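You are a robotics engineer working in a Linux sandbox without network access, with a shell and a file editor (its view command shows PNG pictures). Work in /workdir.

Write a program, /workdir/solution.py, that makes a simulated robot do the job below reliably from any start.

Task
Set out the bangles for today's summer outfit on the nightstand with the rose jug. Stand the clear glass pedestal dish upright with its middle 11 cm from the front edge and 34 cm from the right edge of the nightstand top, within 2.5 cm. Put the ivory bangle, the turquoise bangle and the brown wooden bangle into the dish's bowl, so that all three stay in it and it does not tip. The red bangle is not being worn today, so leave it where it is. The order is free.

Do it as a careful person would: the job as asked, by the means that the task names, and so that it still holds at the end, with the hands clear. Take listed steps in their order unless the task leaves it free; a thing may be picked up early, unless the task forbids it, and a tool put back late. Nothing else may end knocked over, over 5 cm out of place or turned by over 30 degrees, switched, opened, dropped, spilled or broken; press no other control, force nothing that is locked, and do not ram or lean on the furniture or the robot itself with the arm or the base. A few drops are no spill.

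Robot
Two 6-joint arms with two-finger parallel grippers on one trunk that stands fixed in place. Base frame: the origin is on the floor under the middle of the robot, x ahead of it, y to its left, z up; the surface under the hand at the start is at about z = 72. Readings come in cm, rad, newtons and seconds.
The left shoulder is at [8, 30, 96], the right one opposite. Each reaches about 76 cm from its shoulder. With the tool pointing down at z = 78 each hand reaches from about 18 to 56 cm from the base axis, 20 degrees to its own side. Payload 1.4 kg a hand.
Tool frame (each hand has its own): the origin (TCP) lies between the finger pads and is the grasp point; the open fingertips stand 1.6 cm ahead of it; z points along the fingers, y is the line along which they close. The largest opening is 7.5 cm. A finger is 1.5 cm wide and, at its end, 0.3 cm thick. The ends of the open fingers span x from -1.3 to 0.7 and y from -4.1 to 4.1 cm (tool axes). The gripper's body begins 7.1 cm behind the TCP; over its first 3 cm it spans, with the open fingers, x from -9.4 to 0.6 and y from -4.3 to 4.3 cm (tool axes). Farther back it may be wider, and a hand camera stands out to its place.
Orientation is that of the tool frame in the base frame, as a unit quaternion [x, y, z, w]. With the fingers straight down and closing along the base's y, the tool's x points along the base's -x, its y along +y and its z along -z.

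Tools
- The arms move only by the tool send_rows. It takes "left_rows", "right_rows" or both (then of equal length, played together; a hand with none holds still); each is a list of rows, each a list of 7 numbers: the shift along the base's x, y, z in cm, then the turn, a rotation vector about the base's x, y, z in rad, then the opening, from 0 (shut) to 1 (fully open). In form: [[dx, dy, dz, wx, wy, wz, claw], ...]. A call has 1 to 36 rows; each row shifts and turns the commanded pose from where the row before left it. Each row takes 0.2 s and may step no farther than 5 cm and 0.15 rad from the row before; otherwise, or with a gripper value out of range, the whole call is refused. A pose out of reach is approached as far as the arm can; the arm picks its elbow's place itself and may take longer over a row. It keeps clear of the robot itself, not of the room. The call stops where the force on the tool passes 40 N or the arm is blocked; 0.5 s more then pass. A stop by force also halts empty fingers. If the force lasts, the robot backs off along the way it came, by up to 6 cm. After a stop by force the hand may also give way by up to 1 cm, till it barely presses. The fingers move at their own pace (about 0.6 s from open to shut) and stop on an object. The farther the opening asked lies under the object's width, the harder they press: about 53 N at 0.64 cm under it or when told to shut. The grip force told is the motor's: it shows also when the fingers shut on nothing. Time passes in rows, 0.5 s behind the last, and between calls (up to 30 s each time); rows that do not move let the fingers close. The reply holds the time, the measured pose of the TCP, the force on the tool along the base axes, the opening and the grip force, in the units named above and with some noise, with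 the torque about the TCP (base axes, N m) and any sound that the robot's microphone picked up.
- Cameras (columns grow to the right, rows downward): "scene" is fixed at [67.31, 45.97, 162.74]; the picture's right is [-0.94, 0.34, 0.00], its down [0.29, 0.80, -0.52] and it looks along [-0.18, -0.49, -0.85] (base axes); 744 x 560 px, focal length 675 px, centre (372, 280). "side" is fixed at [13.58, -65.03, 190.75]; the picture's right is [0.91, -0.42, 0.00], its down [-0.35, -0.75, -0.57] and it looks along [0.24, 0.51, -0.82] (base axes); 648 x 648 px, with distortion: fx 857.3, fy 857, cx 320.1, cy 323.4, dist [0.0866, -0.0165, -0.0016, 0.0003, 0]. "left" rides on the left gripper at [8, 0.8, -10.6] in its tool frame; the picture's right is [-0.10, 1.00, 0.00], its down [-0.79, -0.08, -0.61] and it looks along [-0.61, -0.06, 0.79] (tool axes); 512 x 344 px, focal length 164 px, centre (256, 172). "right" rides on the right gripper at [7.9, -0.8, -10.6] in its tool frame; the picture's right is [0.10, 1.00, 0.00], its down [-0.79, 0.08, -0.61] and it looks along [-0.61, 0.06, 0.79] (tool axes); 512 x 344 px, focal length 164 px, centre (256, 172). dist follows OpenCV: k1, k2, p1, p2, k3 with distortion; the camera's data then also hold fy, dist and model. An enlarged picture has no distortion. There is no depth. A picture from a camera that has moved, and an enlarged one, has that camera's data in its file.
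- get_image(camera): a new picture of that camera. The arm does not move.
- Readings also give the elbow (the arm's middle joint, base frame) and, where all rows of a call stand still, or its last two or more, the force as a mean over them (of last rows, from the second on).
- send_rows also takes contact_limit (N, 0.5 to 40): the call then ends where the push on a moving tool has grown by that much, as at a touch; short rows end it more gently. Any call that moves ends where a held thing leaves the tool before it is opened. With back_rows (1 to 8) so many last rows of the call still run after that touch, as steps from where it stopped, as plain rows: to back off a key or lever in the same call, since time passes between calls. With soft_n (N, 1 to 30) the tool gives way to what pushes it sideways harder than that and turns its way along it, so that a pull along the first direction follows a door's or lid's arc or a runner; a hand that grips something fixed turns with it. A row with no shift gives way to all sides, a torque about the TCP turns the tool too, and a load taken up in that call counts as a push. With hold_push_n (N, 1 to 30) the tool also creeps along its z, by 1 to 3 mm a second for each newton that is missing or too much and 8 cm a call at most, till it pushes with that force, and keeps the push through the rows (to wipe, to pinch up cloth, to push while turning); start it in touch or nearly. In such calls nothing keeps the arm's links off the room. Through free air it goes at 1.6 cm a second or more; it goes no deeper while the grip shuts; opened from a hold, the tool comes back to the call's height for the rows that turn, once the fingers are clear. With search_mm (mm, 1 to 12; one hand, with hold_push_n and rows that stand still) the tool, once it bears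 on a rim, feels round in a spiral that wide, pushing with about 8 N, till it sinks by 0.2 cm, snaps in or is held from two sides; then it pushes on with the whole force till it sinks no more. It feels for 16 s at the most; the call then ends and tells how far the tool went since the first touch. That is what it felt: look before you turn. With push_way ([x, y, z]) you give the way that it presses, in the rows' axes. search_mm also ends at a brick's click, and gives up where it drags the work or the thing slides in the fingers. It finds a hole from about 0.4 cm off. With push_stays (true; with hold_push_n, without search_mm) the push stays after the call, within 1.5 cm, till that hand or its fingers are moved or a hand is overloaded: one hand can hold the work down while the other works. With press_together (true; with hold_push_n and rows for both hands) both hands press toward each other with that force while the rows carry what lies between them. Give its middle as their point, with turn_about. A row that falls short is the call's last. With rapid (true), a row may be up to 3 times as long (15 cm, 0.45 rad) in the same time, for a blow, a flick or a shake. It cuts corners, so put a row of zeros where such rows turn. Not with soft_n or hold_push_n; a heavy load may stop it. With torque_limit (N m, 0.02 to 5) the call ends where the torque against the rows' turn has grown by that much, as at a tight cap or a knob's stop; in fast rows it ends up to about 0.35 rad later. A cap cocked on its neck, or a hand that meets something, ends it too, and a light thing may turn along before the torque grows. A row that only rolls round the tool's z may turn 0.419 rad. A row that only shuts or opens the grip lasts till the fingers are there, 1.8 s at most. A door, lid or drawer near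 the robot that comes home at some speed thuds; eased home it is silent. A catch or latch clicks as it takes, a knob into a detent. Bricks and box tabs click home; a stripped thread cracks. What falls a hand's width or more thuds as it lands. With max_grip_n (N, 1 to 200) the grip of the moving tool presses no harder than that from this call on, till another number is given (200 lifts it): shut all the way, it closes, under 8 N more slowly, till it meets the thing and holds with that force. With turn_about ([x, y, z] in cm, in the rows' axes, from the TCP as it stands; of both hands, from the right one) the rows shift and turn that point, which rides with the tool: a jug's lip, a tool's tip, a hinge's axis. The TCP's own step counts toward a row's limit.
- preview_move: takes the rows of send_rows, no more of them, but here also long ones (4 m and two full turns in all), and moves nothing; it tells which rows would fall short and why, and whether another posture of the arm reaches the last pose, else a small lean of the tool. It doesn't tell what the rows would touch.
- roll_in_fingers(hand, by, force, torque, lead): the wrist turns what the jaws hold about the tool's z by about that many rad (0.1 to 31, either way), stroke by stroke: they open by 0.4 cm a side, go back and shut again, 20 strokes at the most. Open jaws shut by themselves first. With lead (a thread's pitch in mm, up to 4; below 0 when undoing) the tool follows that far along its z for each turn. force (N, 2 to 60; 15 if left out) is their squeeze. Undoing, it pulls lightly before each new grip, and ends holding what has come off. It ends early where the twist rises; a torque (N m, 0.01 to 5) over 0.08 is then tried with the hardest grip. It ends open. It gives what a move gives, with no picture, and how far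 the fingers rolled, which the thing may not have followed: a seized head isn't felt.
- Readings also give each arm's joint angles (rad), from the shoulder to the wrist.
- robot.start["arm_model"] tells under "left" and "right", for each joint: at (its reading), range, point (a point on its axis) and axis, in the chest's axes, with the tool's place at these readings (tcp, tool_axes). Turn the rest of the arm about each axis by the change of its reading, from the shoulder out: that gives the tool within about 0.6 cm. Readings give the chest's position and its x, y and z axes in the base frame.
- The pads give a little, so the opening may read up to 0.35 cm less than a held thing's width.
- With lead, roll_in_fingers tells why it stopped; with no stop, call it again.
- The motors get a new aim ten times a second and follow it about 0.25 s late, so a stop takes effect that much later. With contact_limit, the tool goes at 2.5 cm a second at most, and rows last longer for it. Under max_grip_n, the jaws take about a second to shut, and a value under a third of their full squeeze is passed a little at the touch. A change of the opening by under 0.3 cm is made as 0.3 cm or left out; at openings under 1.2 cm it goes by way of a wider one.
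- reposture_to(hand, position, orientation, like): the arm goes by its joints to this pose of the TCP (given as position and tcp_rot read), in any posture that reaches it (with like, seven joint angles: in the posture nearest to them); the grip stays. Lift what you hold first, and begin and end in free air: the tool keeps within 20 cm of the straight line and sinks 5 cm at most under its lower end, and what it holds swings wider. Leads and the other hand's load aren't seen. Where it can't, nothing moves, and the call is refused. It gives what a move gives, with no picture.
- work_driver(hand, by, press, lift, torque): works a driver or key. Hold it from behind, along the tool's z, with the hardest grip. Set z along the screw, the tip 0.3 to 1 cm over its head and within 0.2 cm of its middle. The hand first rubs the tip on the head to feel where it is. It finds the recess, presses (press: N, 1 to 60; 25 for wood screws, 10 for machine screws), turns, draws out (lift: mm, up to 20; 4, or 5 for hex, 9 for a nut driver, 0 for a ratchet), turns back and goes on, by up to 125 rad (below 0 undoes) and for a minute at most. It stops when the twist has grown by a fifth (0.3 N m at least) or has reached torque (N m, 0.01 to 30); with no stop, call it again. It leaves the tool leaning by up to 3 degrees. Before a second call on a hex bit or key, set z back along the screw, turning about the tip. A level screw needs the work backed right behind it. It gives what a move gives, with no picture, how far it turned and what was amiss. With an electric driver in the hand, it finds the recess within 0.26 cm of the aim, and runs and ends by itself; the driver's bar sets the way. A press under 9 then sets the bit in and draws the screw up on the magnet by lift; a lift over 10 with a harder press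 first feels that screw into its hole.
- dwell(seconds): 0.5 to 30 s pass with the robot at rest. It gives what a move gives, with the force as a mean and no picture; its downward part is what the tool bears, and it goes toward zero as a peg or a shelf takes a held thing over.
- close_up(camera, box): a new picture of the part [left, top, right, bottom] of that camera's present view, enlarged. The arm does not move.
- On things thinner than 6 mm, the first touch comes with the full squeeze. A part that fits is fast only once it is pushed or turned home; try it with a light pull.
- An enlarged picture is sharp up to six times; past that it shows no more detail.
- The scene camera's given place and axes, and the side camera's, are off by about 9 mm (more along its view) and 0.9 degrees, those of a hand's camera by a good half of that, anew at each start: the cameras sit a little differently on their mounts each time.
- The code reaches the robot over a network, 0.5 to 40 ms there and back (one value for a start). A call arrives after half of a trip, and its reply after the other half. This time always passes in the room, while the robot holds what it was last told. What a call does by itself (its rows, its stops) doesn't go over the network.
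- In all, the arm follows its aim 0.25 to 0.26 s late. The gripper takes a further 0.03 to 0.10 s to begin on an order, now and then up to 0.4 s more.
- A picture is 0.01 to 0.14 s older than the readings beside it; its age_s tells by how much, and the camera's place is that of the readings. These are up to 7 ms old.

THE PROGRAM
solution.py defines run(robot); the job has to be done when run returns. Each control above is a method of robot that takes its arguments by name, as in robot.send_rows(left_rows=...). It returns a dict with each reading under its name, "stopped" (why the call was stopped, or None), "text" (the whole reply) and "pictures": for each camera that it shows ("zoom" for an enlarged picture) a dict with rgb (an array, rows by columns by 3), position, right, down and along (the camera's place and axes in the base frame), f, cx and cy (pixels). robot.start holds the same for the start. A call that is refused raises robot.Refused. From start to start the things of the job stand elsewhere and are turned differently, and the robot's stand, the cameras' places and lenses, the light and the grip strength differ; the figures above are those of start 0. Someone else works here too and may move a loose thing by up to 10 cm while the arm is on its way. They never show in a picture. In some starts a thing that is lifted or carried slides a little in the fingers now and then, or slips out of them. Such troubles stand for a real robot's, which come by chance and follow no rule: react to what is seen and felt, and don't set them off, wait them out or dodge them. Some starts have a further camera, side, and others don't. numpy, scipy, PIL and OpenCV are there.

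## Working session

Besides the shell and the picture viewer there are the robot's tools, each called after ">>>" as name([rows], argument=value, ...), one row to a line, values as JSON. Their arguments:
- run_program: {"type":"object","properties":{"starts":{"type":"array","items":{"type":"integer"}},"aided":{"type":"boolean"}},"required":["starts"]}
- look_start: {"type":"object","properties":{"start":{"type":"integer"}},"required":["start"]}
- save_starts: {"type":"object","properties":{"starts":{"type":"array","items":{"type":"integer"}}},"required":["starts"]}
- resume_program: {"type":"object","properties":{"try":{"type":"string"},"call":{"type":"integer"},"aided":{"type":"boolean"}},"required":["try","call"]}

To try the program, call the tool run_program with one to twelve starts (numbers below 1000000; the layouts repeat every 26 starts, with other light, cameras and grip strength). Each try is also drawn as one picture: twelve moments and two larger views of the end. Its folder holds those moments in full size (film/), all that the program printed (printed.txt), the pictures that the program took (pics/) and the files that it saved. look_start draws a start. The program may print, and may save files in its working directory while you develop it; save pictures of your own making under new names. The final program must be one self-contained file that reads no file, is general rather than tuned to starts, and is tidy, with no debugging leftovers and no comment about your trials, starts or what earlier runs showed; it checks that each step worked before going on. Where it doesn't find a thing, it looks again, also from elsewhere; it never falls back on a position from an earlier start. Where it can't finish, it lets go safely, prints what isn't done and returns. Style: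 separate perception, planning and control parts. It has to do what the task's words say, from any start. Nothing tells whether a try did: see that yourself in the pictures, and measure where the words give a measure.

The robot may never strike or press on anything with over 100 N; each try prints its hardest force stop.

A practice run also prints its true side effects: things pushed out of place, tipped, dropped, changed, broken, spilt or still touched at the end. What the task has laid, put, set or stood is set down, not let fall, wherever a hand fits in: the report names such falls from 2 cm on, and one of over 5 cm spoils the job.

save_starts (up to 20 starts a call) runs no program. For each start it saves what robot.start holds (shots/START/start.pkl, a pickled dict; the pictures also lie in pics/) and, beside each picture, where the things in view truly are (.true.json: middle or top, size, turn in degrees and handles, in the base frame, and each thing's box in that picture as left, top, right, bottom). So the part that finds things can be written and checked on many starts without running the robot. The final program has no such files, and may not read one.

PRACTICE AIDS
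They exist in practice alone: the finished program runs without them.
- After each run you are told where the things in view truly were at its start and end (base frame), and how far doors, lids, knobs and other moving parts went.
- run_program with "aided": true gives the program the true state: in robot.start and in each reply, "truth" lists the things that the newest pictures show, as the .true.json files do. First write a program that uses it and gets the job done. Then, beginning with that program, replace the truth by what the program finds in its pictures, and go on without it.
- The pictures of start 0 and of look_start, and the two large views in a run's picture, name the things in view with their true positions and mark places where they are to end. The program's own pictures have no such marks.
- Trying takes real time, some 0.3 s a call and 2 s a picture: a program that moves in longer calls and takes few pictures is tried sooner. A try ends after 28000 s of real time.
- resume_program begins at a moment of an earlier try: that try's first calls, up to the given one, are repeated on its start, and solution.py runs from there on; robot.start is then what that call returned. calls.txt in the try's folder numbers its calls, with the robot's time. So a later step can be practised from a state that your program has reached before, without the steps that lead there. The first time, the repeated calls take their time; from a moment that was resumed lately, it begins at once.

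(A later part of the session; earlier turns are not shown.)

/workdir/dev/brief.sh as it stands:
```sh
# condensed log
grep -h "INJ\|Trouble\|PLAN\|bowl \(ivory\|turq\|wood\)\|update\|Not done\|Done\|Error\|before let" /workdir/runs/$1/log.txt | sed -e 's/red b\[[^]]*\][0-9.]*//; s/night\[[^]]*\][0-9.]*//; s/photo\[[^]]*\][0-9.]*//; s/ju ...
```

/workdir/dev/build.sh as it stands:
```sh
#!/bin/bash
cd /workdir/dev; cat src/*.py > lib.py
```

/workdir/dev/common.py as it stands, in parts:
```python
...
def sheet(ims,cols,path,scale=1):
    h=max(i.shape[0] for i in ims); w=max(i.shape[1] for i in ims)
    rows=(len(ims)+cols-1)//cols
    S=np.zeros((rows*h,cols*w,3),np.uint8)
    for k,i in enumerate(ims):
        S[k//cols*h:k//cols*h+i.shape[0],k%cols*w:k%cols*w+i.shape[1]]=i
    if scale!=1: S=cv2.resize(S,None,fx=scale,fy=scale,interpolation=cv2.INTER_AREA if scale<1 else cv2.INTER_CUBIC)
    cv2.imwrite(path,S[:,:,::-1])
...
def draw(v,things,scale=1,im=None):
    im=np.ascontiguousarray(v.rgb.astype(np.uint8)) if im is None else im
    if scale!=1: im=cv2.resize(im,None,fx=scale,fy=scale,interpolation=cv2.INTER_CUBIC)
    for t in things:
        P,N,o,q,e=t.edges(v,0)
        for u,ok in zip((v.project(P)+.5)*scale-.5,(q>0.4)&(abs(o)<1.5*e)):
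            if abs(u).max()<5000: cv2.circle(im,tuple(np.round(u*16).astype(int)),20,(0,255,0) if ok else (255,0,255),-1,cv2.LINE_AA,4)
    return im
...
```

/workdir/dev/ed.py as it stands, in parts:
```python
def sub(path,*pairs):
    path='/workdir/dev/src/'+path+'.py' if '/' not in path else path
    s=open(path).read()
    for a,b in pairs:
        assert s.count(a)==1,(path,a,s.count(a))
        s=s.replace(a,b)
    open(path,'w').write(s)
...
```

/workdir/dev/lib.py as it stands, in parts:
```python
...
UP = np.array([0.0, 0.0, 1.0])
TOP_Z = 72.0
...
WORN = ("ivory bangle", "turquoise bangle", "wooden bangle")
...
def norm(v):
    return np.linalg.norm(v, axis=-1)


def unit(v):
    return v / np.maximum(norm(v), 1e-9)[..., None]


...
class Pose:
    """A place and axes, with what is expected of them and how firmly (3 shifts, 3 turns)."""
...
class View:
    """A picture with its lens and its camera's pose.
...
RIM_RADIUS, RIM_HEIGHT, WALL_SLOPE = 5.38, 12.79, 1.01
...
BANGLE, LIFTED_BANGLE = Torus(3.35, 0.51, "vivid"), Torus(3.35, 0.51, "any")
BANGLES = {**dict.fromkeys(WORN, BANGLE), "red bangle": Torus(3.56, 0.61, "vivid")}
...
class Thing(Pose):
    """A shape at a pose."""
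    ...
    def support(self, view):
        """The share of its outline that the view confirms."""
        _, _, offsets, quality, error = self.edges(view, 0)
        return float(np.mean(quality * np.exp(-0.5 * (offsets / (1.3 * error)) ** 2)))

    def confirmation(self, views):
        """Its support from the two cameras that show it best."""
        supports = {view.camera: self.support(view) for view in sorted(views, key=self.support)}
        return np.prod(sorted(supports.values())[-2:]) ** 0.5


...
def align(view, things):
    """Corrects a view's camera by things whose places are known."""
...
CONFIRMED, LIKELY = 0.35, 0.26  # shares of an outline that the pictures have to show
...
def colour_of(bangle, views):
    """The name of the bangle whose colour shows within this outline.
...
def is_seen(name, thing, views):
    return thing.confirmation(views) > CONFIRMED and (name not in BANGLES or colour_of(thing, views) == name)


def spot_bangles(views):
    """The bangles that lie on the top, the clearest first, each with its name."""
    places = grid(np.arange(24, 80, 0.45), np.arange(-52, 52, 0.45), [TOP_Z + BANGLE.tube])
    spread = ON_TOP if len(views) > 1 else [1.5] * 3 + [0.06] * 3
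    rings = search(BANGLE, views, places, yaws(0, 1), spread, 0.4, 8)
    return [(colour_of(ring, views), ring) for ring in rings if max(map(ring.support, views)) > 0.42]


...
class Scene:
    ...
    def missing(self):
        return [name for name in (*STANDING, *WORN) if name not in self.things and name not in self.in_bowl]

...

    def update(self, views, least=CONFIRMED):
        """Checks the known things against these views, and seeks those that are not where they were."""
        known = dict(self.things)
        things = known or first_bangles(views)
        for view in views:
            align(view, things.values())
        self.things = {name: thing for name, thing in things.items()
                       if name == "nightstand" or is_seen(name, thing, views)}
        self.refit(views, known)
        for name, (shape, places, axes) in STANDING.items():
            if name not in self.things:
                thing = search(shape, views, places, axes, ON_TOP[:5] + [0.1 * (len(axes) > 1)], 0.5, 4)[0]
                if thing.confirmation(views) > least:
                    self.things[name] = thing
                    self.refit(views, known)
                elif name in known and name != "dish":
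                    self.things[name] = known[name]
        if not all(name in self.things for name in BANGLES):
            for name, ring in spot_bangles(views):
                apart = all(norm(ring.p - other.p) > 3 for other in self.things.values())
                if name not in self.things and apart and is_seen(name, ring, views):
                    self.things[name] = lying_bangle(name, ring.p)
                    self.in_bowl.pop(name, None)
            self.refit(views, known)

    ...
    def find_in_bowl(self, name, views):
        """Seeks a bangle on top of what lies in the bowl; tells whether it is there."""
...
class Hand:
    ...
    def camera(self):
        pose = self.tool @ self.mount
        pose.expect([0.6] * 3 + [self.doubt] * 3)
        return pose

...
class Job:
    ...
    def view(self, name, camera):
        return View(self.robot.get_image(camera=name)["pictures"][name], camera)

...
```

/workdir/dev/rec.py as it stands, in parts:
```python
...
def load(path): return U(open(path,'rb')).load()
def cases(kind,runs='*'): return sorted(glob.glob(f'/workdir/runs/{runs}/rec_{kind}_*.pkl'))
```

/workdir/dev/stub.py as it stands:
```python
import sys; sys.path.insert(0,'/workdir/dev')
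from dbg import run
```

```bash
cd /workdir/runs/034_start308; cat printed.txt; ls pics | wc -l; ls pics | tail -60 | tr '\n' ' '; awk '{print $1,$2,$3,$4,$5,$6}' calls.txt | sed -n 225,340p | cut -c1-60 | tr '\n' ';'
```

```text
Not done: the turquoise bangle was not found
316
293_left.json 293_left.png 294_zoom.json 294_zoom.png 308_zoom.json 308_zoom.png 309_scene.json 309_scene.png 310_side.json 310_side.png 311_left.json 311_left.png 312_right.json 312_right.png 314_left.json 314_left.png 315_zoom.json 315_zoom.png 316_zoom.json 316_zoom.png 318_left.json 318_left.png 319_zoom.json 319_zoom.png 320_zoom.json 320_zoom.png 322_left.json 322_left.png 323_zoom.json 323_zoom.png 324_zoom.json 324_zoom.png 336_left.json 336_left.png 337_zoom.json 337_zoom.png 346_scene.json 346_scene.png 347_side.json 347_side.png 348_left.json 348_left.png 349_right.json 349_right.png 350_zoom.json 350_zoom.png 351_zoom.json 351_zoom.png 352_zoom.json 352_zoom.png 353_zoom.json 353_zoom.png 355_left.json 355_left.png 358_right.json 358_right.png 361_left.json 361_left.png 365_right.json 365_right.png 225 199.6 s send_rows  ;226 201.9 s send_rows  ;227 201.9 s get_image  ;228 202.1 s close_up  ;229 206.2 s send_rows  ;230 207.3 s send_rows  ;231 208.1 s send_rows  ;232 210.1 s send_rows  ;233 210.8 s send_rows  ;234 211.5 s send_rows  ;235 211.5 s get_image  ;236 211.6 s get_image  ;237 211.6 s get_image  ;238 211.6 s get_image  ;239 213.5 s close_up  ;240 213.5 s close_up  ;241 213.5 s close_up  ;242 213.5 s close_up  ;243 216.4 s send_rows  ;244 216.4 s get_image  ;245 217.9 s send_rows  ;246 219.5 s send_rows  ;247 219.5 s get_image  ;248 221.0 s send_rows  ;249 225.5 s send_rows  ;250 225.5 s get_image  ;251 227.0 s send_rows  ;252 228.7 s send_rows  ;253 228.7 s get_image  ;254 230.2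 s send_rows  ;255 235.9 s send_rows  ;256 236.8 s send_rows  ;257 237.5 s send_rows  ;258 240.4 s send_rows  ;259 241.3 s send_rows  ;260 242.2 s send_rows  ;261 242.2 s get_image  ;262 242.3 s close_up  ;263 244.1 s send_rows  ;264 244.1 s get_image  ;265 244.3 s close_up  ;266 245.7 s send_rows  ;267 245.7 s get_image  ;268 245.8 s close_up  ;269 246.7 s send_rows  ;270 247.4 s send_rows  ;271 248.3 s send_rows  ;272 249.2 s send_rows  ;273 250.1 s send_rows  ;274 250.8 s send_rows  ;275 251.6 s send_rows  ;276 252.3 s send_rows  ;277 254.2 s send_rows  ;278 254.9 s send_rows  ;279 256.6 s send_rows  ;280 257.7 s send_rows  ;281 257.7 s close_up  ;282 257.9 s get_image  ;283 257.9 s get_image  ;284 257.9 s get_image  ;285 258.0 s get_image  ;286 262.9 s send_rows  ;287 262.9 s get_image  ;288 263.1 s close_up  ;289 263.2 s close_up  ;290 266.2 s send_rows  ;291 266.3 s get_image  ;292 266.4 s close_up  ;293 266.5 s close_up  ;294 267.8 s send_rows  ;295 267.8 s get_image  ;296 267.9 s close_up  ;297 268.0 s close_up  ;298 269.7 s send_rows  ;299 270.8 s send_rows  ;300 271.9 s send_rows  ;301 273.1 s send_rows  ;302 274.2 s send_rows  ;303 275.3 s send_rows  ;304 276.2 s send_rows  ;305 276.9 s send_rows  ;306 279.2 s send_rows  ;307 280.6 s send_rows  ;308 280.6 s get_image  ;309 280.7 s close_up  ;310 285.4 s send_rows  ;311 286.4 s send_rows  ;312 287.7 s send_rows  ;313 288.4 s send_rows  ;314 290.6 s send_rows  ;315 291.4 s send_rows  ;316 292.1 s send_rows  ;317 292.1 s get_image  ;318 292.1 s get_image  ;319 292.1 s get_image  ;320 292.2 s get_image  ;321 294.1 s close_up  ;322 294.1 s close_up  ;323 294.2 s close_up  ;324 294.2 s close_up  ;325 297.8 s send_rows  ;326 297.8 s get_image  ;327 299.3 s send_rows  ;328 300.8 s send_rows  ;329 300.8 s get_image  ;330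 302.4 s send_rows  ;331 306.5 s send_rows  ;332 306.5 s get_image  ;333 308.0 s send_rows  ;334 309.5 s send_rows  ;335 309.5 s get_image  ;336 311.1 s send_rows  ;
```

View /workdir/runs/034_start308/film.png

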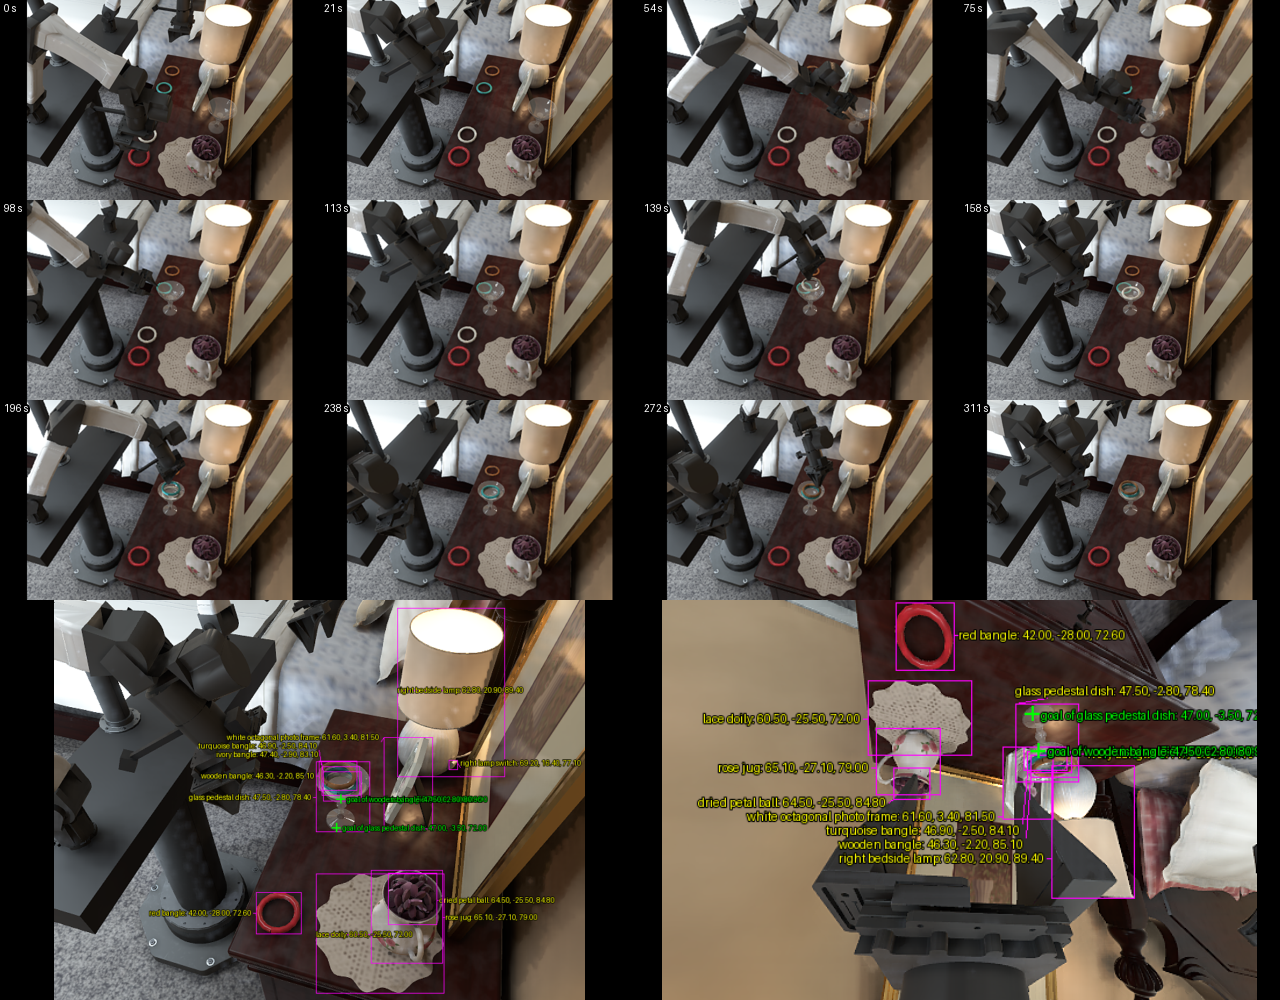

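```bash
cd /workdir/dev; cp stub.py /workdir/solution.py; cat dbg.py | head -150; ls *.py | tr '\n' ' '; cat h20.py
```

```text
import resource, rec, lib, numpy as np, cv2, os, time, pickle, traceback
from lib import *
from common import draw, sheet
np.set_printoptions(precision=2,suppress=True,linewidth=200)
TR={}; IMS=[]; ROWS=[]; ST={'n':0,'clock':0}
class Proxy:
    def __init__(s,r): s.r=r; s.start=r.start; s.Refused=r.Refused; s.up(r.start)
    def up(s,x):
        for t in x.get('truth',[]): TR[t['name']]=t
        ST['clock']=x.get('clock',ST['clock'])
    def __getattr__(s,k):
        f=getattr(s.r,k)
        if k=='send_rows': f=injected(f)
        def g(**kw):
            x=f(**kw); s.up(x); ST['n']+=1; ST['last']=x
            if k=='send_rows':
                side='left' if 'left_rows' in kw else 'right'; rows=np.array(kw[side+'_rows']); p=np.array(x[side+'_position']); name=TR.get('glass pedestal dish' if CUR.get('name')=='dish' else CUR.get('name'))
                M.write(f"{ST['n']} {x['clock']:.1f} {side[0]} n={len(rows)} cmd {rows[:,:3].sum(0)} {np.degrees(rows[:,3:6].sum(0)).round(1)} got {p-ST.get(side,p)} at {p} F {np.array(x[side+'_wrist_force'])} gap {x[side+'_finger_gap']} {name and (name['centre'],name.get('tilt'))}\n"); M.flush(); ST[side]=p
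                ROWS.append(dict(n=ST['n'],side=side,rows=rows,q=x[side+'_joint angles'],p=p,quat=x[side+'_tcp_rot'],gap=x[side+'_finger_gap'],F=x[side+'_wrist_force'],stopped=x['stopped']))
                T.write(f"{ST['n']} {x['text']}\n"); T.flush()
            if x.get('stopped'): log('STOP',x['stopped'])
            return x
        return g
F=None
import json
INJ={}
def injected(f):
    def g(**kw):
        side='left' if 'left_rows' in kw else 'right'; rows=kw[side+'_rows']; h=CUR.get('hand')
        ring=h is not None and h.side==side and h.held is not None and h.held.shape is not DISH
        dish=h is not None and h.side==side and h.held is not None and h.held.shape is DISH
        if ring and INJ.get('drop') and len(rows)>8 and CUR['name'] in INJ['drop']:
            frac=INJ['drop'].pop(CUR['name']); n=max(1,int(frac*len(rows))); log('INJECT drop',frac)
            f(**{side+'_rows':rows[:n]}); f(**{side+'_rows':[[0]*6+[0.3]]}); x=dict(f(**{side+'_rows':[[0]*7]})); x['stopped']='the held thing has left the tool'; return x
        if ring and INJ.get('loosen') and len(rows)>8 and CUR['name'] in INJ['loosen']:
            n=INJ['loosen'].pop(CUR['name']); log('INJECT loosen',n)
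            x=f(**kw,max_grip_n=n); return f(**{side+'_rows':[[0]*7]},max_grip_n=30)
        if dish and INJ.get('dishdrop') and len(rows)>4:
            INJ['dishdrop'][0]-=1
            if INJ['dishdrop'][0]<=0:
                INJ['dishdrop'].pop(0); log('INJECT dishdrop')
                f(**{side+'_rows':rows[:len(rows)//2]+[r[:6]+[0.2] for r in rows[len(rows)//2:len(rows)//2+2]]}); x=dict(f(**{side+'_rows':[[0]*7]})); x['stopped']='the held thing has left the tool'; return x
        return f(**kw)
    return g
def goal_shift(j):
    if 'goal' in INJ and len(j.scene.in_bowl)>=INJ['goal'][0]:
        _,a,b=INJ.pop('goal'); lib.GOAL_FROM_FRONT+=a; lib.GOAL_FROM_RIGHT+=b; log('INJECT goal',a,b)
wrap_later=[goal_shift]
def log(*a):
    F.write(f"[{ST['n']} {ST['clock']:.0f}s] "+' '.join(str(x) for x in a)+'\n'); F.flush()
def tr(name):
    t=TR.get('glass pedestal dish' if name=='dish' else name)
    return '' if t is None else f"TRUE {t['centre']} {t.get('tilt')}"
def keep(v,things,tag):
    im=draw(v,things); im=cv2.resize(im,(384,int(384*im.shape[0]/im.shape[1])),interpolation=cv2.INTER_AREA)[:258].copy()
    cv2.putText(im,f"{ST['n']} {tag}",(3,14),0,0.5,(255,255,0),1); IMS.append(im)
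def wrap(o,name,after=None,before=None):
    f=getattr(o,name)
    def g(*a,**k):
        if before: before(*a,**k)
        r=f(*a,**k)
        if after: after(r,*a,**k)
        return r
    setattr(o,name,g)
CUR={}
def hs(h): return f"tool {h.tool.p} err {h.error.p} {np.degrees(turn_vector(h.error.R)).round(1)} gap {h.gap}"
wrap(lib,'find_mount',lambda r,p,g,n: log('mount',r[0].p-n.p,round(r[1],2)))
def a_update(r,s,views,least=0):
    log('update',len(views),'views;',' '.join(f"{k[:5]}{t.p[:2].round(1)}{t.confirmation(views):.2f}" for k,t in s.things.items()),'bowl',list(s.in_bowl),'missing',s.missing(), 'dish_err %.2f'%s.dish_error() if 'dish' in s.things and 'nightstand' in s.things else '')
wrap(Scene,'update',a_update)
def a_track(r,s,name,whole,close):
    t=s.things[name]; log('track',name,r,t.p,'%.2f'%t.support(close),'cam',whole.camera.deviation()[:3],np.degrees(whole.camera.deviation()[3:]).round(1),tr(name)); keep(close,[t],name)
wrap(Scene,'track',a_track)
def a_held(r,t,v):
    log('held %.2f'%r.support(v),r.p,'d',r.p-t.p,'lean %.1f'%np.degrees(np.arccos(min(1,abs(r.R[:,2]@t.R[:,2])))),tr(CUR.get('name',''))); keep(v,[r],'held')
wrap(lib,'find_held',a_held)
def a_bowl(r,s,name,views):
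    log('bowl',name,r,(s.in_bowl[name].p,round(np.degrees(s.in_bowl[name].tilt()))) if r else '',tr(name))
    t=[Thing(LIFTED_BANGLE,s.in_bowl[name].p+s.things['dish'].p,s.in_bowl[name].R)] if r else []
    if r: log('   support',[round(t[0].support(v),2) for v in views])
    keep(views[-1],t,'bowl')
wrap(Scene,'find_in_bowl',a_bowl)
wrap(lib,'plan_dish',lambda r,*a: (CUR.update(name='dish'),log('PLAN dish',*r.key,'%.1f'%r.cost)))
wrap(lib,'plan_bangle',lambda r,s,h,b,name,p,*w: (CUR.update(name=name),log('PLAN',name,*(r.key if r else ['NONE']),r and '%.1f'%r.cost,p)))
wrap(Room,'way',lambda r,s,b,st,e,rise: log('  way',st.p.round(1),*[p.p.round(1) for p in r[0][3::4]],'cost %.0f clear %.1f'%r[1:]))
wrap(Hand,'send',lambda r,h,poses,speed,**k: (M.write(f'    short {r[:3]} {np.degrees(r[3:]).round(1)}\n'),M.flush()))
wrap(Hand,'lower',lambda r,h,p,near: log('lower %.2f'%r,hs(h),'off',h.tool.p-p.p,tr(CUR.get('name',''))))
wrap(Job,'let_go',lambda r,j,h,o: log('let go',hs(h),tr(CUR.get('name','')),tr('dish')),lambda j,h,o: log('before let go',(h.tool@h.held).p,'tilt %.1f'%np.degrees((h.tool@h.held).tilt()),tr(CUR.get('name',''))))
wrap(Job,'pinch',lambda r,j,h,*a: log('pinched',hs(h),tr(CUR['name'])))
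wrap(Job,'locate',lambda r,j,h: log('  locate',hs(h)))
wrap(Job,'look_at_load',None,lambda j,h: CUR.update(hand=h))
def recorder(kind):
    def f(*a):
        h=CUR.get('hand'); rec.dump(dict(args=a,truth=dict(TR),name=CUR.get('name'),tool=h.tool if h else None,gap=h.gap if h else None),f"rec_{kind}_{ST['n']:03d}.pkl")
    return f
wrap(Scene,'update',None,recorder('update')); wrap(Scene,'track',None,recorder('track')); wrap(lib,'find_held',None,recorder('held')); wrap(Scene,'find_in_bowl',None,recorder('bowl'))
def b_moved(s,views):
    ST['t0']=time.process_time()
    if INJ.get('misplace'):
        INJ['misplace'][0][0]-=1
        if INJ['misplace'][0][0]<=0:
            _,k,dx,dy=INJ['misplace'].pop(0); log('INJECT misplace',k); t=s.things[k]; s.things[k]=Thing(t.shape,t.p+[dx,dy,0])
def a_moved(r,s,views):
    log('glance',r,' '.join(f"{k[:5]}{t.p[:2].round(1)}{t.confirmation(views):.2f}" for k,t in s.things.items() if k in LOOSE),'cpu %.1f'%(time.process_time()-ST['t0']),tr('dish'))
wrap(Scene,'find_moved',a_moved,b_moved)
wrap(Job,"open_steps",None,goal_shift)
def run(robot):
    global F,M,T
    M=open('moves.txt','w'); T=open('texts.txt','w')
    F=open('log.txt','w'); TR.clear(); IMS.clear(); ST.update(n=0,clock=0); t=time.time()
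    INJ.clear(); CUR.clear(); lib.GOAL_FROM_FRONT,lib.GOAL_FROM_RIGHT=11.0,34.0
    q=json.load(open('/workdir/dev/inject.json'))
    INJ.update(q.get(os.getcwd().split('start')[-1],{}))
    if INJ: log('INJ',INJ)
    lib.print=lambda *a: (log(*a),print(*a))
    try: lib.run(Proxy(robot))
    except Exception: log(traceback.format_exc()); raise
    finally:
        pickle.dump(ROWS,open('rows.pkl','wb'))
        if IMS: sheet(IMS,6,'sheet.jpg')
        log('real',round(time.time()-t),'cpu',round(time.process_time()),'MB',resource.getrusage(0).ru_maxrss//1000)
_pb=lib.plan_bangle
def plan_none(s,h,t,name,p,*w):
    if name in INJ.get('none',[]): INJ['none'].remove(name); log('INJECT no plan',name); return None
    return _pb(s,h,t,name,p,*w)
lib.plan_bangle=plan_none
c1.py c2.py c3.py common.py dbg.py drift.py ed.py exp.py fake.py fallback_v4.py fallback_v7.py fallback_v8.py fr1.py fr2.py fr3.py frame.py h10.py h11.py h12.py h13.py h14.py h15.py h16.py h17.py h18.py h19.py h20.py h5.py h6.py h7.py h8.py h9.py judge.py jumps.py k0.py lag.py lib.py lib_old.py mem.py p1.py p2.py p3.py p4.py p5.py p6.py plot.py probe_fric.py rec.py s1.py s2.py stub.py t1.py t10.py t11.py t12.py t13.py t14.py t15.py t2.py t3.py t4.py t5.py t6.py t7.py t8.py t9.py v0.py # replay of the surveys, the close tracking of rings and the in-bowl search, against the truth
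import rec, lib, numpy as np, sys
from lib import *
np.set_printoptions(precision=2,suppress=True,linewidth=200)
def fresh(s):
    for k,t in s.things.items():
        if k in BANGLES: t.shape=BANGLES[k]; t.p=np.r_[t.p[:2],TOP_Z+t.shape.tube]
half=int(sys.argv[1]); runs=sys.argv[2:]
print('tubes',BANGLE.tube); rows=[]
for f in sum((rec.cases('bowl',r) for r in runs),[])[half::2]:
    d=rec.load(f); s,name,views=d['args']; fresh(s); ok=s.find_in_bowl(name,views); T=d['truth'].get(name); D=d['truth']['glass pedestal dish']['centre']
    inside=T and T['centre'][2]>80
    if bool(inside)!=ok: print('bowl',f[14:-4],ok,T and T['centre'])
    elif ok:
        r=s.in_bowl[name]; e=r.p-(np.array(T['centre'])-[D[0],D[1],72]); th=Thing(LIFTED_BANGLE,r.p+s.things['dish'].p,r.R)
        rows.append([norm(e[:2]),e[2],np.degrees(r.tilt())-T['tilt'],max(map(th.support,views))])
        if rows[-1][0]>1 or abs(e[2])>0.6: print('bowl',f[14:-4],np.array(rows[-1]))
print('bowl',len(rows)); print(np.percentile(rows,[0,5,50,95,100],axis=0),flush=True); rows=[]
for f in sum((rec.cases('track',r) for r in runs),[])[half::2]:
    d=rec.load(f); s,name,whole,close=d['args']
    if name=='dish': continue
    fresh(s); old=s.things[name].p; ok=s.track(name,whole,close); t=s.things[name]
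    rows.append([ok,norm(t.p-old),t.support(close),norm(whole.camera.deviation()[:3])])
print('track',len(rows)); print(np.percentile(rows,[0,5,50,95,100],axis=0),flush=True); rows=[]
for f in sum((rec.cases('update',r) for r in runs),[])[half::2]:
    d=rec.load(f); s,views=d['args'][:2]
    if len(views)!=9 and len(views)!=8 and len(views)!=7: continue
    fresh(s); s.update(views); bad=[]
    for k in BANGLES:
        T=d['truth'].get(k)
        if not T: continue
        T=np.array(T['centre'])
        if k in s.things and norm(s.things[k].p-T)>1.5: bad.append((k,'wrong',s.things[k].p,T))
        if k not in s.things and T[2]<74: bad.append((k,'missed',T))
        if k in s.things: rows.append([norm(s.things[k].p-T),s.things[k].confirmation(views)])
    if bad or s.missing(): print(f[14:-4],bad,s.missing(),flush=True)
print('update',len(rows)); print(np.percentile(rows,[0,5,50,95,100],axis=0),flush=True)
```

>>> run_program(starts=[308], aided=true)

```text
start 308: the program ran to its end; ended at 332 s after 376 calls; force stops 0; side effects: none; picture: runs/035_start308/film.png
truly, at the start (base frame, cm): glass pedestal dish middle [68.0, -6.5, 78.4], turned -90.0 degrees; right nightstand top top [45.0, -0.5, 72.0], turned -90.0 degrees; ivory bangle middle [41.9, -18.1, 72.5], turned -1.0 degrees; glass compote top [68.0, -6.5, 80.9], turned -90.0 degrees; turquoise bangle middle [41.4, 9.1, 72.5], turned -86.0 degrees; wooden bangle middle [42.0, 22.4, 72.5], turned -94.0 degrees; red bangle middle [42.0, -28.0, 72.6], turned -90.0 degrees; dried petal ball middle [64.5, -25.5, 84.8], turned -90.0 degrees; right bedside lamp middle [62.8, 20.9, 89.4], turned -90.0 degrees; lace doily middle [60.5, -25.5, 72.0], its own corners [[55.0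, -15.2, 72.1], [50.2, -31.0, 72.1], [70.8, -31.0, 72.1], [70.9, -20.0, 72.1]], 100% lying open; rose jug middle [65.1, -27.1, 79.0], turned -70.0 degrees; white octagonal photo frame middle [61.6, 3.4, 81.5], turned -93.0 degrees; right lamp switch middle [69.2, 16.4, 77.1], turned to 12.0 degrees (shut -12.0, open 12.0); right felt-lined drawer middle [53.3, -0.5, 64.1], slid to 0.0 (shut 0.0, open 27.0)
truly, at the end (base frame, cm): glass pedestal dish middle [47.6, -2.9, 78.4], turned -60.0 degrees; right nightstand top top [45.0, -0.5, 72.0], turned -90.0 degrees; ivory bangle middle [47.5, -3.1, 83.1], turned -10.0 degrees; glass compote top [47.6, -2.9, 80.9], turned -60.0 degrees; turquoise bangle middle [47.6, -3.1, 84.1], turned -100.0 degrees; wooden bangle middle [47.2, -2.3, 85.0], turned -118.0 degrees; red bangle middle [42.0, -28.0, 72.6], turned -90.0 degrees; dried petal ball middle [64.5, -25.5, 84.8], turned -90.0 degrees; right bedside lamp middle [62.8, 20.9, 89.4], turned -90.0 degrees; white octagonal photo frame middle [61.6, 3.4, 81.5], turned -93.0 degrees; rose jug middle [65.1, -27.1, 79.0], turned -70.0 degrees; lace doily middle [60.5, -25.5, 72.0], its own corners [[55.0, -15.2, 72.1], [50.2, -31.0, 72.1], [70.8, -31.0, 72.1], [70.9, -20.0, 72.1]], 100% lying open; right lamp switch middle [69.2, 16.4, 77.1], turned to 12.0 degrees (shut -12.0, open 12.0)
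truly, parts that move: right lamp switch turns from -12 (shut) to 12 (open) degrees: 12 at the start, 12 to 12 on the way, 12 at the end; right felt-lined drawer slides from 0 (shut) to 270 (open) mm: 0 at the start, 0 to 0 on the way, 0 at the end; right pull-out tray slides from 0 (shut) to 260 (open) mm: 0 at the start, 0 to 0 on the way, 0 at the end; upper right bedside drawer slides from 0 (shut) to 300 (open) mm: 0 at the start, 0 to 0 on the way, 0 at the end
Trouble: the dish slides in the fingers
Done.
```

```bash
cd /workdir/dev; sh brief.sh 035_start308; ls /workdir/runs/035_start308 | grep rec_update; cat rec.py; cat common.py | head -60; ls /workdir/runs/034_start308/pics | grep png | sed -n '105,135p' | tr '\n' ' '; cat /workdir/runs/034_start308/pics/346_scene.json
```

```text
[25 21s] update 9 views; woode[42.2 22.5]0.85 turqu[41.5 9.2]0.89 ivory[ 41.9 -18. ]0.93 dish[68.1 -6.6]0.70 bowl [] missing [] dish_err 21.34
[25 21s] PLAN dish dish right 0.8 0.85 1.0 5.4
[93 83s] Trouble: the dish slides in the fingers
[101 90s] before let go [52.24 -9.4 72.13] tilt 1.3 TRUE [52.0, -9.2, 78.6] 3
[115 103s] update 4 views; woode[42.2 22.5]0.86 turqu[41.5 9.2]0.90 ivory[ 41.9 -18. ]0.92 dish[52.4 -9.1]0.77 bowl [] missing [] dish_err 7.90
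[115 103s] PLAN dish dish right 1.0 0.6 1.0 0.8
[163 139s] before let go [47.65 -3.08 72.06] tilt 1.2 TRUE [47.4, -3.0, 78.6] 2
[177 152s] update 4 views; woode[42.2 22.5]0.86 turqu[41.6 9.2]0.89 ivory[ 41.9 -18. ]0.92 dish[47.7 -2.8]0.74 bowl [] missing [] dish_err 0.87
[177 152s] PLAN ivory ivory right 0.42 0.4 1.0 11.6 [47.75 -2.84 84.4 ]
[220 188s] before let go [47.79 -3.28 84.24] tilt 0.6 TRUE [47.4, -3.2, 84.2] 1
[225 192s] bowl ivory True (([ 0. , -0.09, 11.06]), 5) TRUE [47.5, -3.0, 83.1] 5
[236 203s] update 4 views; woode[42.2 22.4]0.87 turqu[41.6 9.2]0.90 dish[47.7 -2.9]0.74 ivory[45. 7.1]0.38 bowl [] missing [] dish_err 0.86
[236 203s] PLAN turquoise turquoise right 0.42 0.0 1.0 35.8 [47.74 -2.86 84.41]
[281 244s] before let go [47.84 -3.08 84.26] tilt 0.5 TRUE [47.5, -3.1, 84.3] 1
[286 248s] bowl turquoise True (([ 0.18, -0.07, 11.86]), 5) TRUE [47.6, -3.1, 84.1] 4
[296 258s] update 4 views; woode[42.2 22.5]0.87 dish[47.7 -2.8]0.82 bowl ['turquoise'] missing ['ivory'] dish_err 0.86
[300 258s] bowl ivory False TRUE [47.5, -3.0, 83.1] 4
[306 268s] update 6 views; woode[42.3 22.5]0.90 dish[47.7 -2.9]0.82 bowl ['turquoise'] missing ['ivory'] dish_err 0.86
[312 277s] update 8 views; woode[42.3 22.5]0.90 dish[47.7 -2.9]0.82 bowl ['turquoise'] missing ['ivory'] dish_err 0.85
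[312 277s] PLAN wooden wooden left 0.54 0.0 1.0 11.2 [47.74 -2.86 85.4 ]
[356 315s] before let go [47.61 -2.85 85.54] tilt 0.1 TRUE [47.3, -2.6, 85.7] 1
[361 319s] bowl wooden True (([-0.3 , 0.53, 12.97]), 6) TRUE [47.2, -2.3, 85.0] 6
[372 330s] update 4 views; dish[47.7 -2.9]0.82 bowl ['turquoise', 'wooden'] missing ['ivory'] dish_err 0.85
[376 330s] bowl ivory True (([-0.03, -0.82, 13.79]), 19) TRUE [47.5, -3.1, 83.1] 4
[376 330s] Done.
rec_update_025.pkl
rec_update_115.pkl
rec_update_177.pkl
rec_update_236.pkl
rec_update_296.pkl
rec_update_306.pkl
rec_update_312.pkl
rec_update_372.pkl
"""record / replay of perception calls"""
import pickle, io, cv2, numpy as np, lib, glob
def shapes(): return {id(v):k for k,v in vars(lib).items() if isinstance(v,(lib.Solid,lib.Torus,lib.Corner))}|{id(lib.BANGLES['red bangle']):'RED'}
def mkview(png,d):
    v=lib.View(dict(rgb=cv2.imdecode(png,1),f=d['f'][0],fy=d['f'][1],cx=d['centre'][0]+.5,cy=d['centre'][1]+.5,dist=d['dist']),d['camera']); return v
class P(pickle.Pickler):
    def persistent_id(s,o): return s.sh.get(id(o))
    def reducer_override(s,o):
        if isinstance(o,lib.View): return mkview,(cv2.imencode('.png',o.rgb,[16,1])[1],dict(f=o.f,centre=o.centre,dist=o.dist,camera=o.camera))
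        return NotImplemented
class U(pickle.Unpickler):
    def persistent_load(s,k): return lib.BANGLES['red bangle'] if k=='RED' else getattr(lib,k)
def dump(o,path):
    with open(path,'wb') as f:
        p=P(f); p.sh=shapes(); p.dump(o)
def load(path): return U(open(path,'rb')).load()
def cases(kind,runs='*'): return sorted(glob.glob(f'/workdir/runs/{runs}/rec_{kind}_*.pkl'))
import pickle, json, numpy as np, cv2, glob, os
def load(n):
    s=pickle.load(open(f'/workdir/shots/{n}/start.pkl','rb'))
    T={}
    for f in glob.glob(f'/workdir/shots/{n}/pics/*.true.json'):
        for t in json.load(open(f))['things']: T[t['name']]=t
    return s,T
def sheet(ims,cols,path,scale=1):
    h=max(i.shape[0] for i in ims); w=max(i.shape[1] for i in ims)
    rows=(len(ims)+cols-1)//cols
    S=np.zeros((rows*h,cols*w,3),np.uint8)
    for k,i in enumerate(ims):
        S[k//cols*h:k//cols*h+i.shape[0],k%cols*w:k%cols*w+i.shape[1]]=i
    if scale!=1: S=cv2.resize(S,None,fx=scale,fy=scale,interpolation=cv2.INTER_AREA if scale<1 else cv2.INTER_CUBIC)
    cv2.imwrite(path,S[:,:,::-1])
np.set_printoptions(precision=2,suppress=True,linewidth=170)
def draw(v,things,scale=1,im=None):
    im=np.ascontiguousarray(v.rgb.astype(np.uint8)) if im is None else im
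    if scale!=1: im=cv2.resize(im,None,fx=scale,fy=scale,interpolation=cv2.INTER_CUBIC)
    for t in things:
        P,N,o,q,e=t.edges(v,0)
        for u,ok in zip((v.project(P)+.5)*scale-.5,(q>0.4)&(abs(o)<1.5*e)):
            if abs(u).max()<5000: cv2.circle(im,tuple(np.round(u*16).astype(int)),20,(0,255,0) if ok else (255,0,255),-1,cv2.LINE_AA,4)
    return im
def datasets():
    out={}
    for f in sorted(glob.glob('/workdir/runs/00[89]_start*/data.pkl')):
        n=int(f.split('start')[1].split('/')[0]); out[n]=f
    return out
def loadd(n):
    D=pickle.load(open(datasets()[n],'rb')); return D,load(n%26)[1]
237_right.png 238_zoom.png 239_zoom.png 243_right.png 244_zoom.png 245_zoom.png 250_right.png 251_zoom.png 259_scene.png 260_side.png 261_left.png 262_right.png 263_zoom.png 264_zoom.png 265_zoom.png 266_zoom.png 268_left.png 271_right.png 275_left.png 278_right.png 287_left.png 288_zoom.png 290_left.png 291_zoom.png 293_left.png 294_zoom.png 308_zoom.png 309_scene.png 310_side.png 311_left.png 312_right.png {"position": [59.97, -63.67, 149.24], "right": [0.9628, 0.2702, 0.0], "down": [0.2005, -0.7146, -0.6702], "along": [-0.1811, 0.6452, -0.7422], "f": 619.8, "cx": 372.0, "cy": 280.0, "age_s": 0.063}
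```

```bash
cd /workdir/dev; cat > h21.py <<'E'
# replay of later surveys: every candidate ring on the top, against the truth
import rec, lib, numpy as np, sys
from lib import *
np.set_printoptions(precision=2,suppress=True,linewidth=200)
def fresh(s):
    for k,t in s.things.items():
        if k in BANGLES: t.shape=BANGLES[k]; t.p=np.r_[t.p[:2],TOP_Z+t.shape.tube]
half=int(sys.argv[1]); n=0
for f in sum((rec.cases('update',r) for r in sys.argv[2:]),[])[half::2]:
    d=rec.load(f); s,views=d['args'][:2]
    if not s.in_bowl: continue
    fresh(s); n+=1
    for v in views: align(v,s.things.values())
    for name,ring in spot_bangles(views):
        T=d['truth'].get(name); real=T and norm(ring.p-T['centre'])<1.5
        c=ring.confirmation(views)
        if not real and c>0.25:
            b=s.things['dish'].p+12*UP if 'dish' in s.things else np.zeros(3)
            off=[norm(np.cross(b-v.camera.p,unit(ring.p-v.camera.p))) for v in views]
            print(f[14:-4],name[:5],ring.p[:2],'%.2f'%c,np.array([ring.support(v) for v in views]),np.array(off).round(1),flush=True)
print('cases',n)
E
ls /workdir/runs/0[2-3]*/rec_update* | wc -l; (timeout 550 python h21.py 0 '02[7-9]_*' '03*' > o0.txt & timeout 550 python h21.py 1 '02[7-9]_*' '03*' > o1.txt; wait); cat o0.txt o1.txt
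```

```text
350
cases 45
035_start308/rec_update_236 ivory [45.05  7.  ] 0.38 [0.28 0.51 0.03 0.04] [ 0.7  0.7 15.1  8.8]
cases 46
```

```bash
cd /workdir/dev; cat > h22.py <<'E'
import rec, lib, numpy as np, sys, json, cv2
from lib import *
from common import draw, sheet
np.set_printoptions(precision=2,suppress=True,linewidth=200)
def load034(nums):
    d=rec.load('/workdir/runs/035_start308/rec_update_296.pkl'); s,views=d['args'][:2]
    s.things.pop('ivory bangle',None); s.in_bowl['ivory bangle']=Pose([0,0,11.06])
    out=[]
    for (n,k),old in zip(nums,views):
        P='/workdir/runs/034_start308/pics/%d_%s'%(n,k); j=json.load(open(P+'.json')); j['rgb']=cv2.imread(P+'.png')[:,:,::-1]
        out.append(View(j,old.camera))
    return s,out
if __name__=='__main__':
    s,views=load034([(259,'scene'),(260,'side'),(261,'left'),(262,'right')])
    print(list(s.things),list(s.in_bowl))
    for v in views: align(v,s.things.values())
    for k,t in s.things.items(): print(k,t.p,np.array([t.support(v) for v in views]),k in BANGLES and colour_of(t,views))
    for name,ring in spot_bangles(views): print(name,ring.p,np.array([ring.support(v) for v in views]))
    s.update(views); print({k:t.p for k,t in s.things.items()},list(s.in_bowl),s.missing())
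    sheet([draw(v,s.things.values()) for v in views],2,'v.jpg')
    for f in rec.cases('bowl','0[23]*'):
        d=rec.load(f); s,name,views=d['args']
        if len(views)>1:
            ok=s.find_in_bowl(name,views); T=d['truth'].get(name)
            if ok:
                r=s.in_bowl[name]; th=Thing(LIFTED_BANGLE,r.p+s.things['dish'].p,r.R); print(f[14:-4],name,r.p,T['centre'],np.array([th.support(v) for v in views]),[colour_of(th,[v])[:4] for v in views])
            else: print(f[14:-4],name,False,T['centre'])
E
python h22.py
```

```text
['wooden bangle', 'red bangle', 'nightstand', 'photo frame', 'jug', 'lamp', 'dish'] ['turquoise bangle', 'ivory bangle']
wooden bangle [42.24 22.44 72.65] [0.79 0.84 0.56 0.85] wooden bangle
red bangle [ 42.   -27.94  72.68] [0.82 0.82 0.77 0.92] red bangle
nightstand [ 35.83 -37.27  71.47] [0.43 0.43 0.55 0.71] False
photo frame [57.08  3.64 72.04] [0.49 0.51 0.74 0.38] False
jug [ 64.61 -25.53  71.98] [0.51 0.46 0.36 0.46] False
lamp [63.04 20.92 72.08] [0.54 0.56 0.44 0.41] False
dish [47.74 -2.86 71.97] [0.68 0.67 0.62 0.43] False
wooden bangle [42.27 22.51 72.58] [0.81 0.84 0.55 0.85]
wooden bangle [42.27 22.5  72.58] [0.81 0.84 0.55 0.84]
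red bangle [ 42.16 -28.08  72.57] [0.4  0.44 0.74 0.38]
red bangle [ 42.22 -28.01  72.58] [0.41 0.45 0.72 0.37]
red bangle [ 41.85 -27.79  72.67] [0.39 0.45 0.69 0.4 ]
turquoise bangle [44.63  7.91 72.52] [0.33 0.44 0.02 0.06]
{'wooden bangle': array([42.23, 22.45, 72.65]), 'red bangle': array([ 42.  , -27.94,  72.68]), 'nightstand': array([ 35.83, -37.27,  71.47]), 'photo frame': array([57.08,  3.64, 72.04]), 'jug': array([ 64.61, -25.53,  71.98]), 'lamp': array([63.04, 20.92, 72.08]), 'dish': array([47.54, -2.86, 71.98]), 'turquoise bangle': array([44.62,  7.96, 72.52])} ['ivory bangle'] []
027_start120/rec_bowl_275 wooden bangle [-0.11  0.09 12.99] [42.5, 2.4, 85.1] [0.7  0.73 0.82 0.82] ['wood', 'wood', 'wood', 'wood']
035_start308/rec_bowl_300 ivory bangle False [47.5, -3.0, 83.1]
035_start308/rec_bowl_376 ivory bangle [-0.03 -0.82 13.79] [47.5, -3.1, 83.1] [0.58 0.59 0.27 0.32] ['ivor', 'ivor', 'ivor', 'ivor']
```

```bash
cd /workdir/dev; cat ed.py; cat > /tmp/e1.py <<'E'
import sys; sys.path.insert(0,'/workdir/dev')
from ed import *
sub('e_survey',
("""                if name not in self.things and apart and is_seen(name, ring, views):
""","""                if name not in self.things and apart and is_seen(name, ring, self.past_bowl(ring, views)):
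"""),
("""    def update(self, views, least=CONFIRMED):
""",'''    def past_bowl(self, ring, views):
        """The views that do not show a ring through the bowl, where a bangle that lies in it looks the same."""
        if "dish" not in self.things:
            return views
        bowl = self.things["dish"].p + RIM_HEIGHT * UP
        return [view for view in views if norm(np.cross(bowl - ring.p, unit(view.camera.p - ring.p))) > RIM_RADIUS]

    def update(self, views, least=CONFIRMED):
'''))
sub('d_fit',("np.prod(sorted(supports.values())[-2:]) ** 0.5","np.prod(sorted([0, 0, *supports.values()])[-2:]) ** 0.5"))
E
python /tmp/e1.py; sh build.sh; python -c "import lib, dbg"; awk 'length>120' lib.py; diff lib.py fallback_v8.py; python h22.py | sed -n 14,16p
cat > h23.py <<'E'
# replay of later surveys, with and without knowledge of where the lying bangles are
import rec, lib, numpy as np, sys
from lib import *
np.set_printoptions(precision=2,suppress=True,linewidth=200)
def fresh(s):
    for k,t in s.things.items():
        if k in BANGLES: t.shape=BANGLES[k]; t.p=np.r_[t.p[:2],TOP_Z+t.shape.tube]
half=int(sys.argv[1]); n=0; m=0
for f in sum((rec.cases('update',r) for r in sys.argv[2:]),[])[half::2]:
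    d=rec.load(f); s,views=d['args'][:2]
    if not s.things: continue
    fresh(s); n+=1; before=list(s.in_bowl); was={k:s.things.pop(k).p for k in WORN if k in s.things}
    s.update(views); bad=[]
    for k in WORN:
        T=d['truth'].get(k)
        if not T: continue
        T=np.array(T['centre'])
        if k in s.things and norm(s.things[k].p-T)>1.5: bad.append((k,'wrong',s.things[k].p,T))
        if k not in s.things and T[2]<74: bad.append((k,'missed',T,len(views)))
        m+=T[2]<74
    if bad or before!=list(s.in_bowl): print(f[14:-4],bad,before,list(s.in_bowl),flush=True)
print('cases',n,'rings',m)
E
(timeout 520 python h23.py 0 '02[7-9]_*' '03*' > o0.txt & timeout 520 python h23.py 1 '02[7-9]_*' '03*' > o1.txt; wait); cat o0.txt o1.txt
```

```text
def sub(path,*pairs):
    path='/workdir/dev/src/'+path+'.py' if '/' not in path else path
    s=open(path).read()
    for a,b in pairs:
        assert s.count(a)==1,(path,a,s.count(a))
        s=s.replace(a,b)
    open(path,'w').write(s)
def between(path,a,b,new):
    path='/workdir/dev/src/'+path+'.py' if '/' not in path else path
    s=open(path).read(); assert s.count(a)==1,(a,s.count(a)); i=s.index(a); j=s.index(b,i+1) if b else len(s)
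    open(path,'w').write(s[:i]+new+s[j:])
379c379
<         return np.prod(sorted([0, 0, *supports.values()])[-2:]) ** 0.5
---
>         return np.prod(sorted(supports.values())[-2:]) ** 0.5
595,601d594
<     def past_bowl(self, ring, views):
<         """The views that do not show a ring through the bowl, where a bangle that lies in it looks the same."""
<         if "dish" not in self.things:
<             return views
<         bowl = self.things["dish"].p + RIM_HEIGHT * UP
<         return [view for view in views if norm(np.cross(bowl - ring.p, unit(view.camera.p - ring.p))) > RIM_RADIUS]
< 
622c615
<                 if name not in self.things and apart and is_seen(name, ring, self.past_bowl(ring, views)):
---
>                 if name not in self.things and apart and is_seen(name, ring, views):
turquoise bangle [44.63  7.91 72.52] [0.33 0.44 0.02 0.06]
{'wooden bangle': array([42.23, 22.46, 72.66]), 'red bangle': array([ 42.  , -27.94,  72.68]), 'nightstand': array([ 35.83, -37.27,  71.47]), 'photo frame': array([57.08,  3.64, 72.04]), 'jug': array([ 64.61, -25.53,  71.98]), 'lamp': array([63.04, 20.92, 72.08]), 'dish': array([47.54, -2.86, 71.98])} ['turquoise bangle', 'ivory bangle'] []
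027_start120/rec_bowl_275 wooden bangle [-0.11  0.09 12.99] [42.5, 2.4, 85.1] [0.7  0.73 0.82 0.82] ['wood', 'wood', 'wood', 'wood']
cases 66 rings 108
cases 67 rings 110
```

```bash
cd /workdir/dev; cp lib.py /workdir/solution.py; cp lib.py fallback_v9.py; rm -rf src_v9; cp -r src src_v9; md5sum /workdir/solution.py
```

```text
1519f2d9454093c0d0e2751d59d7e8fa  /workdir/solution.py
```

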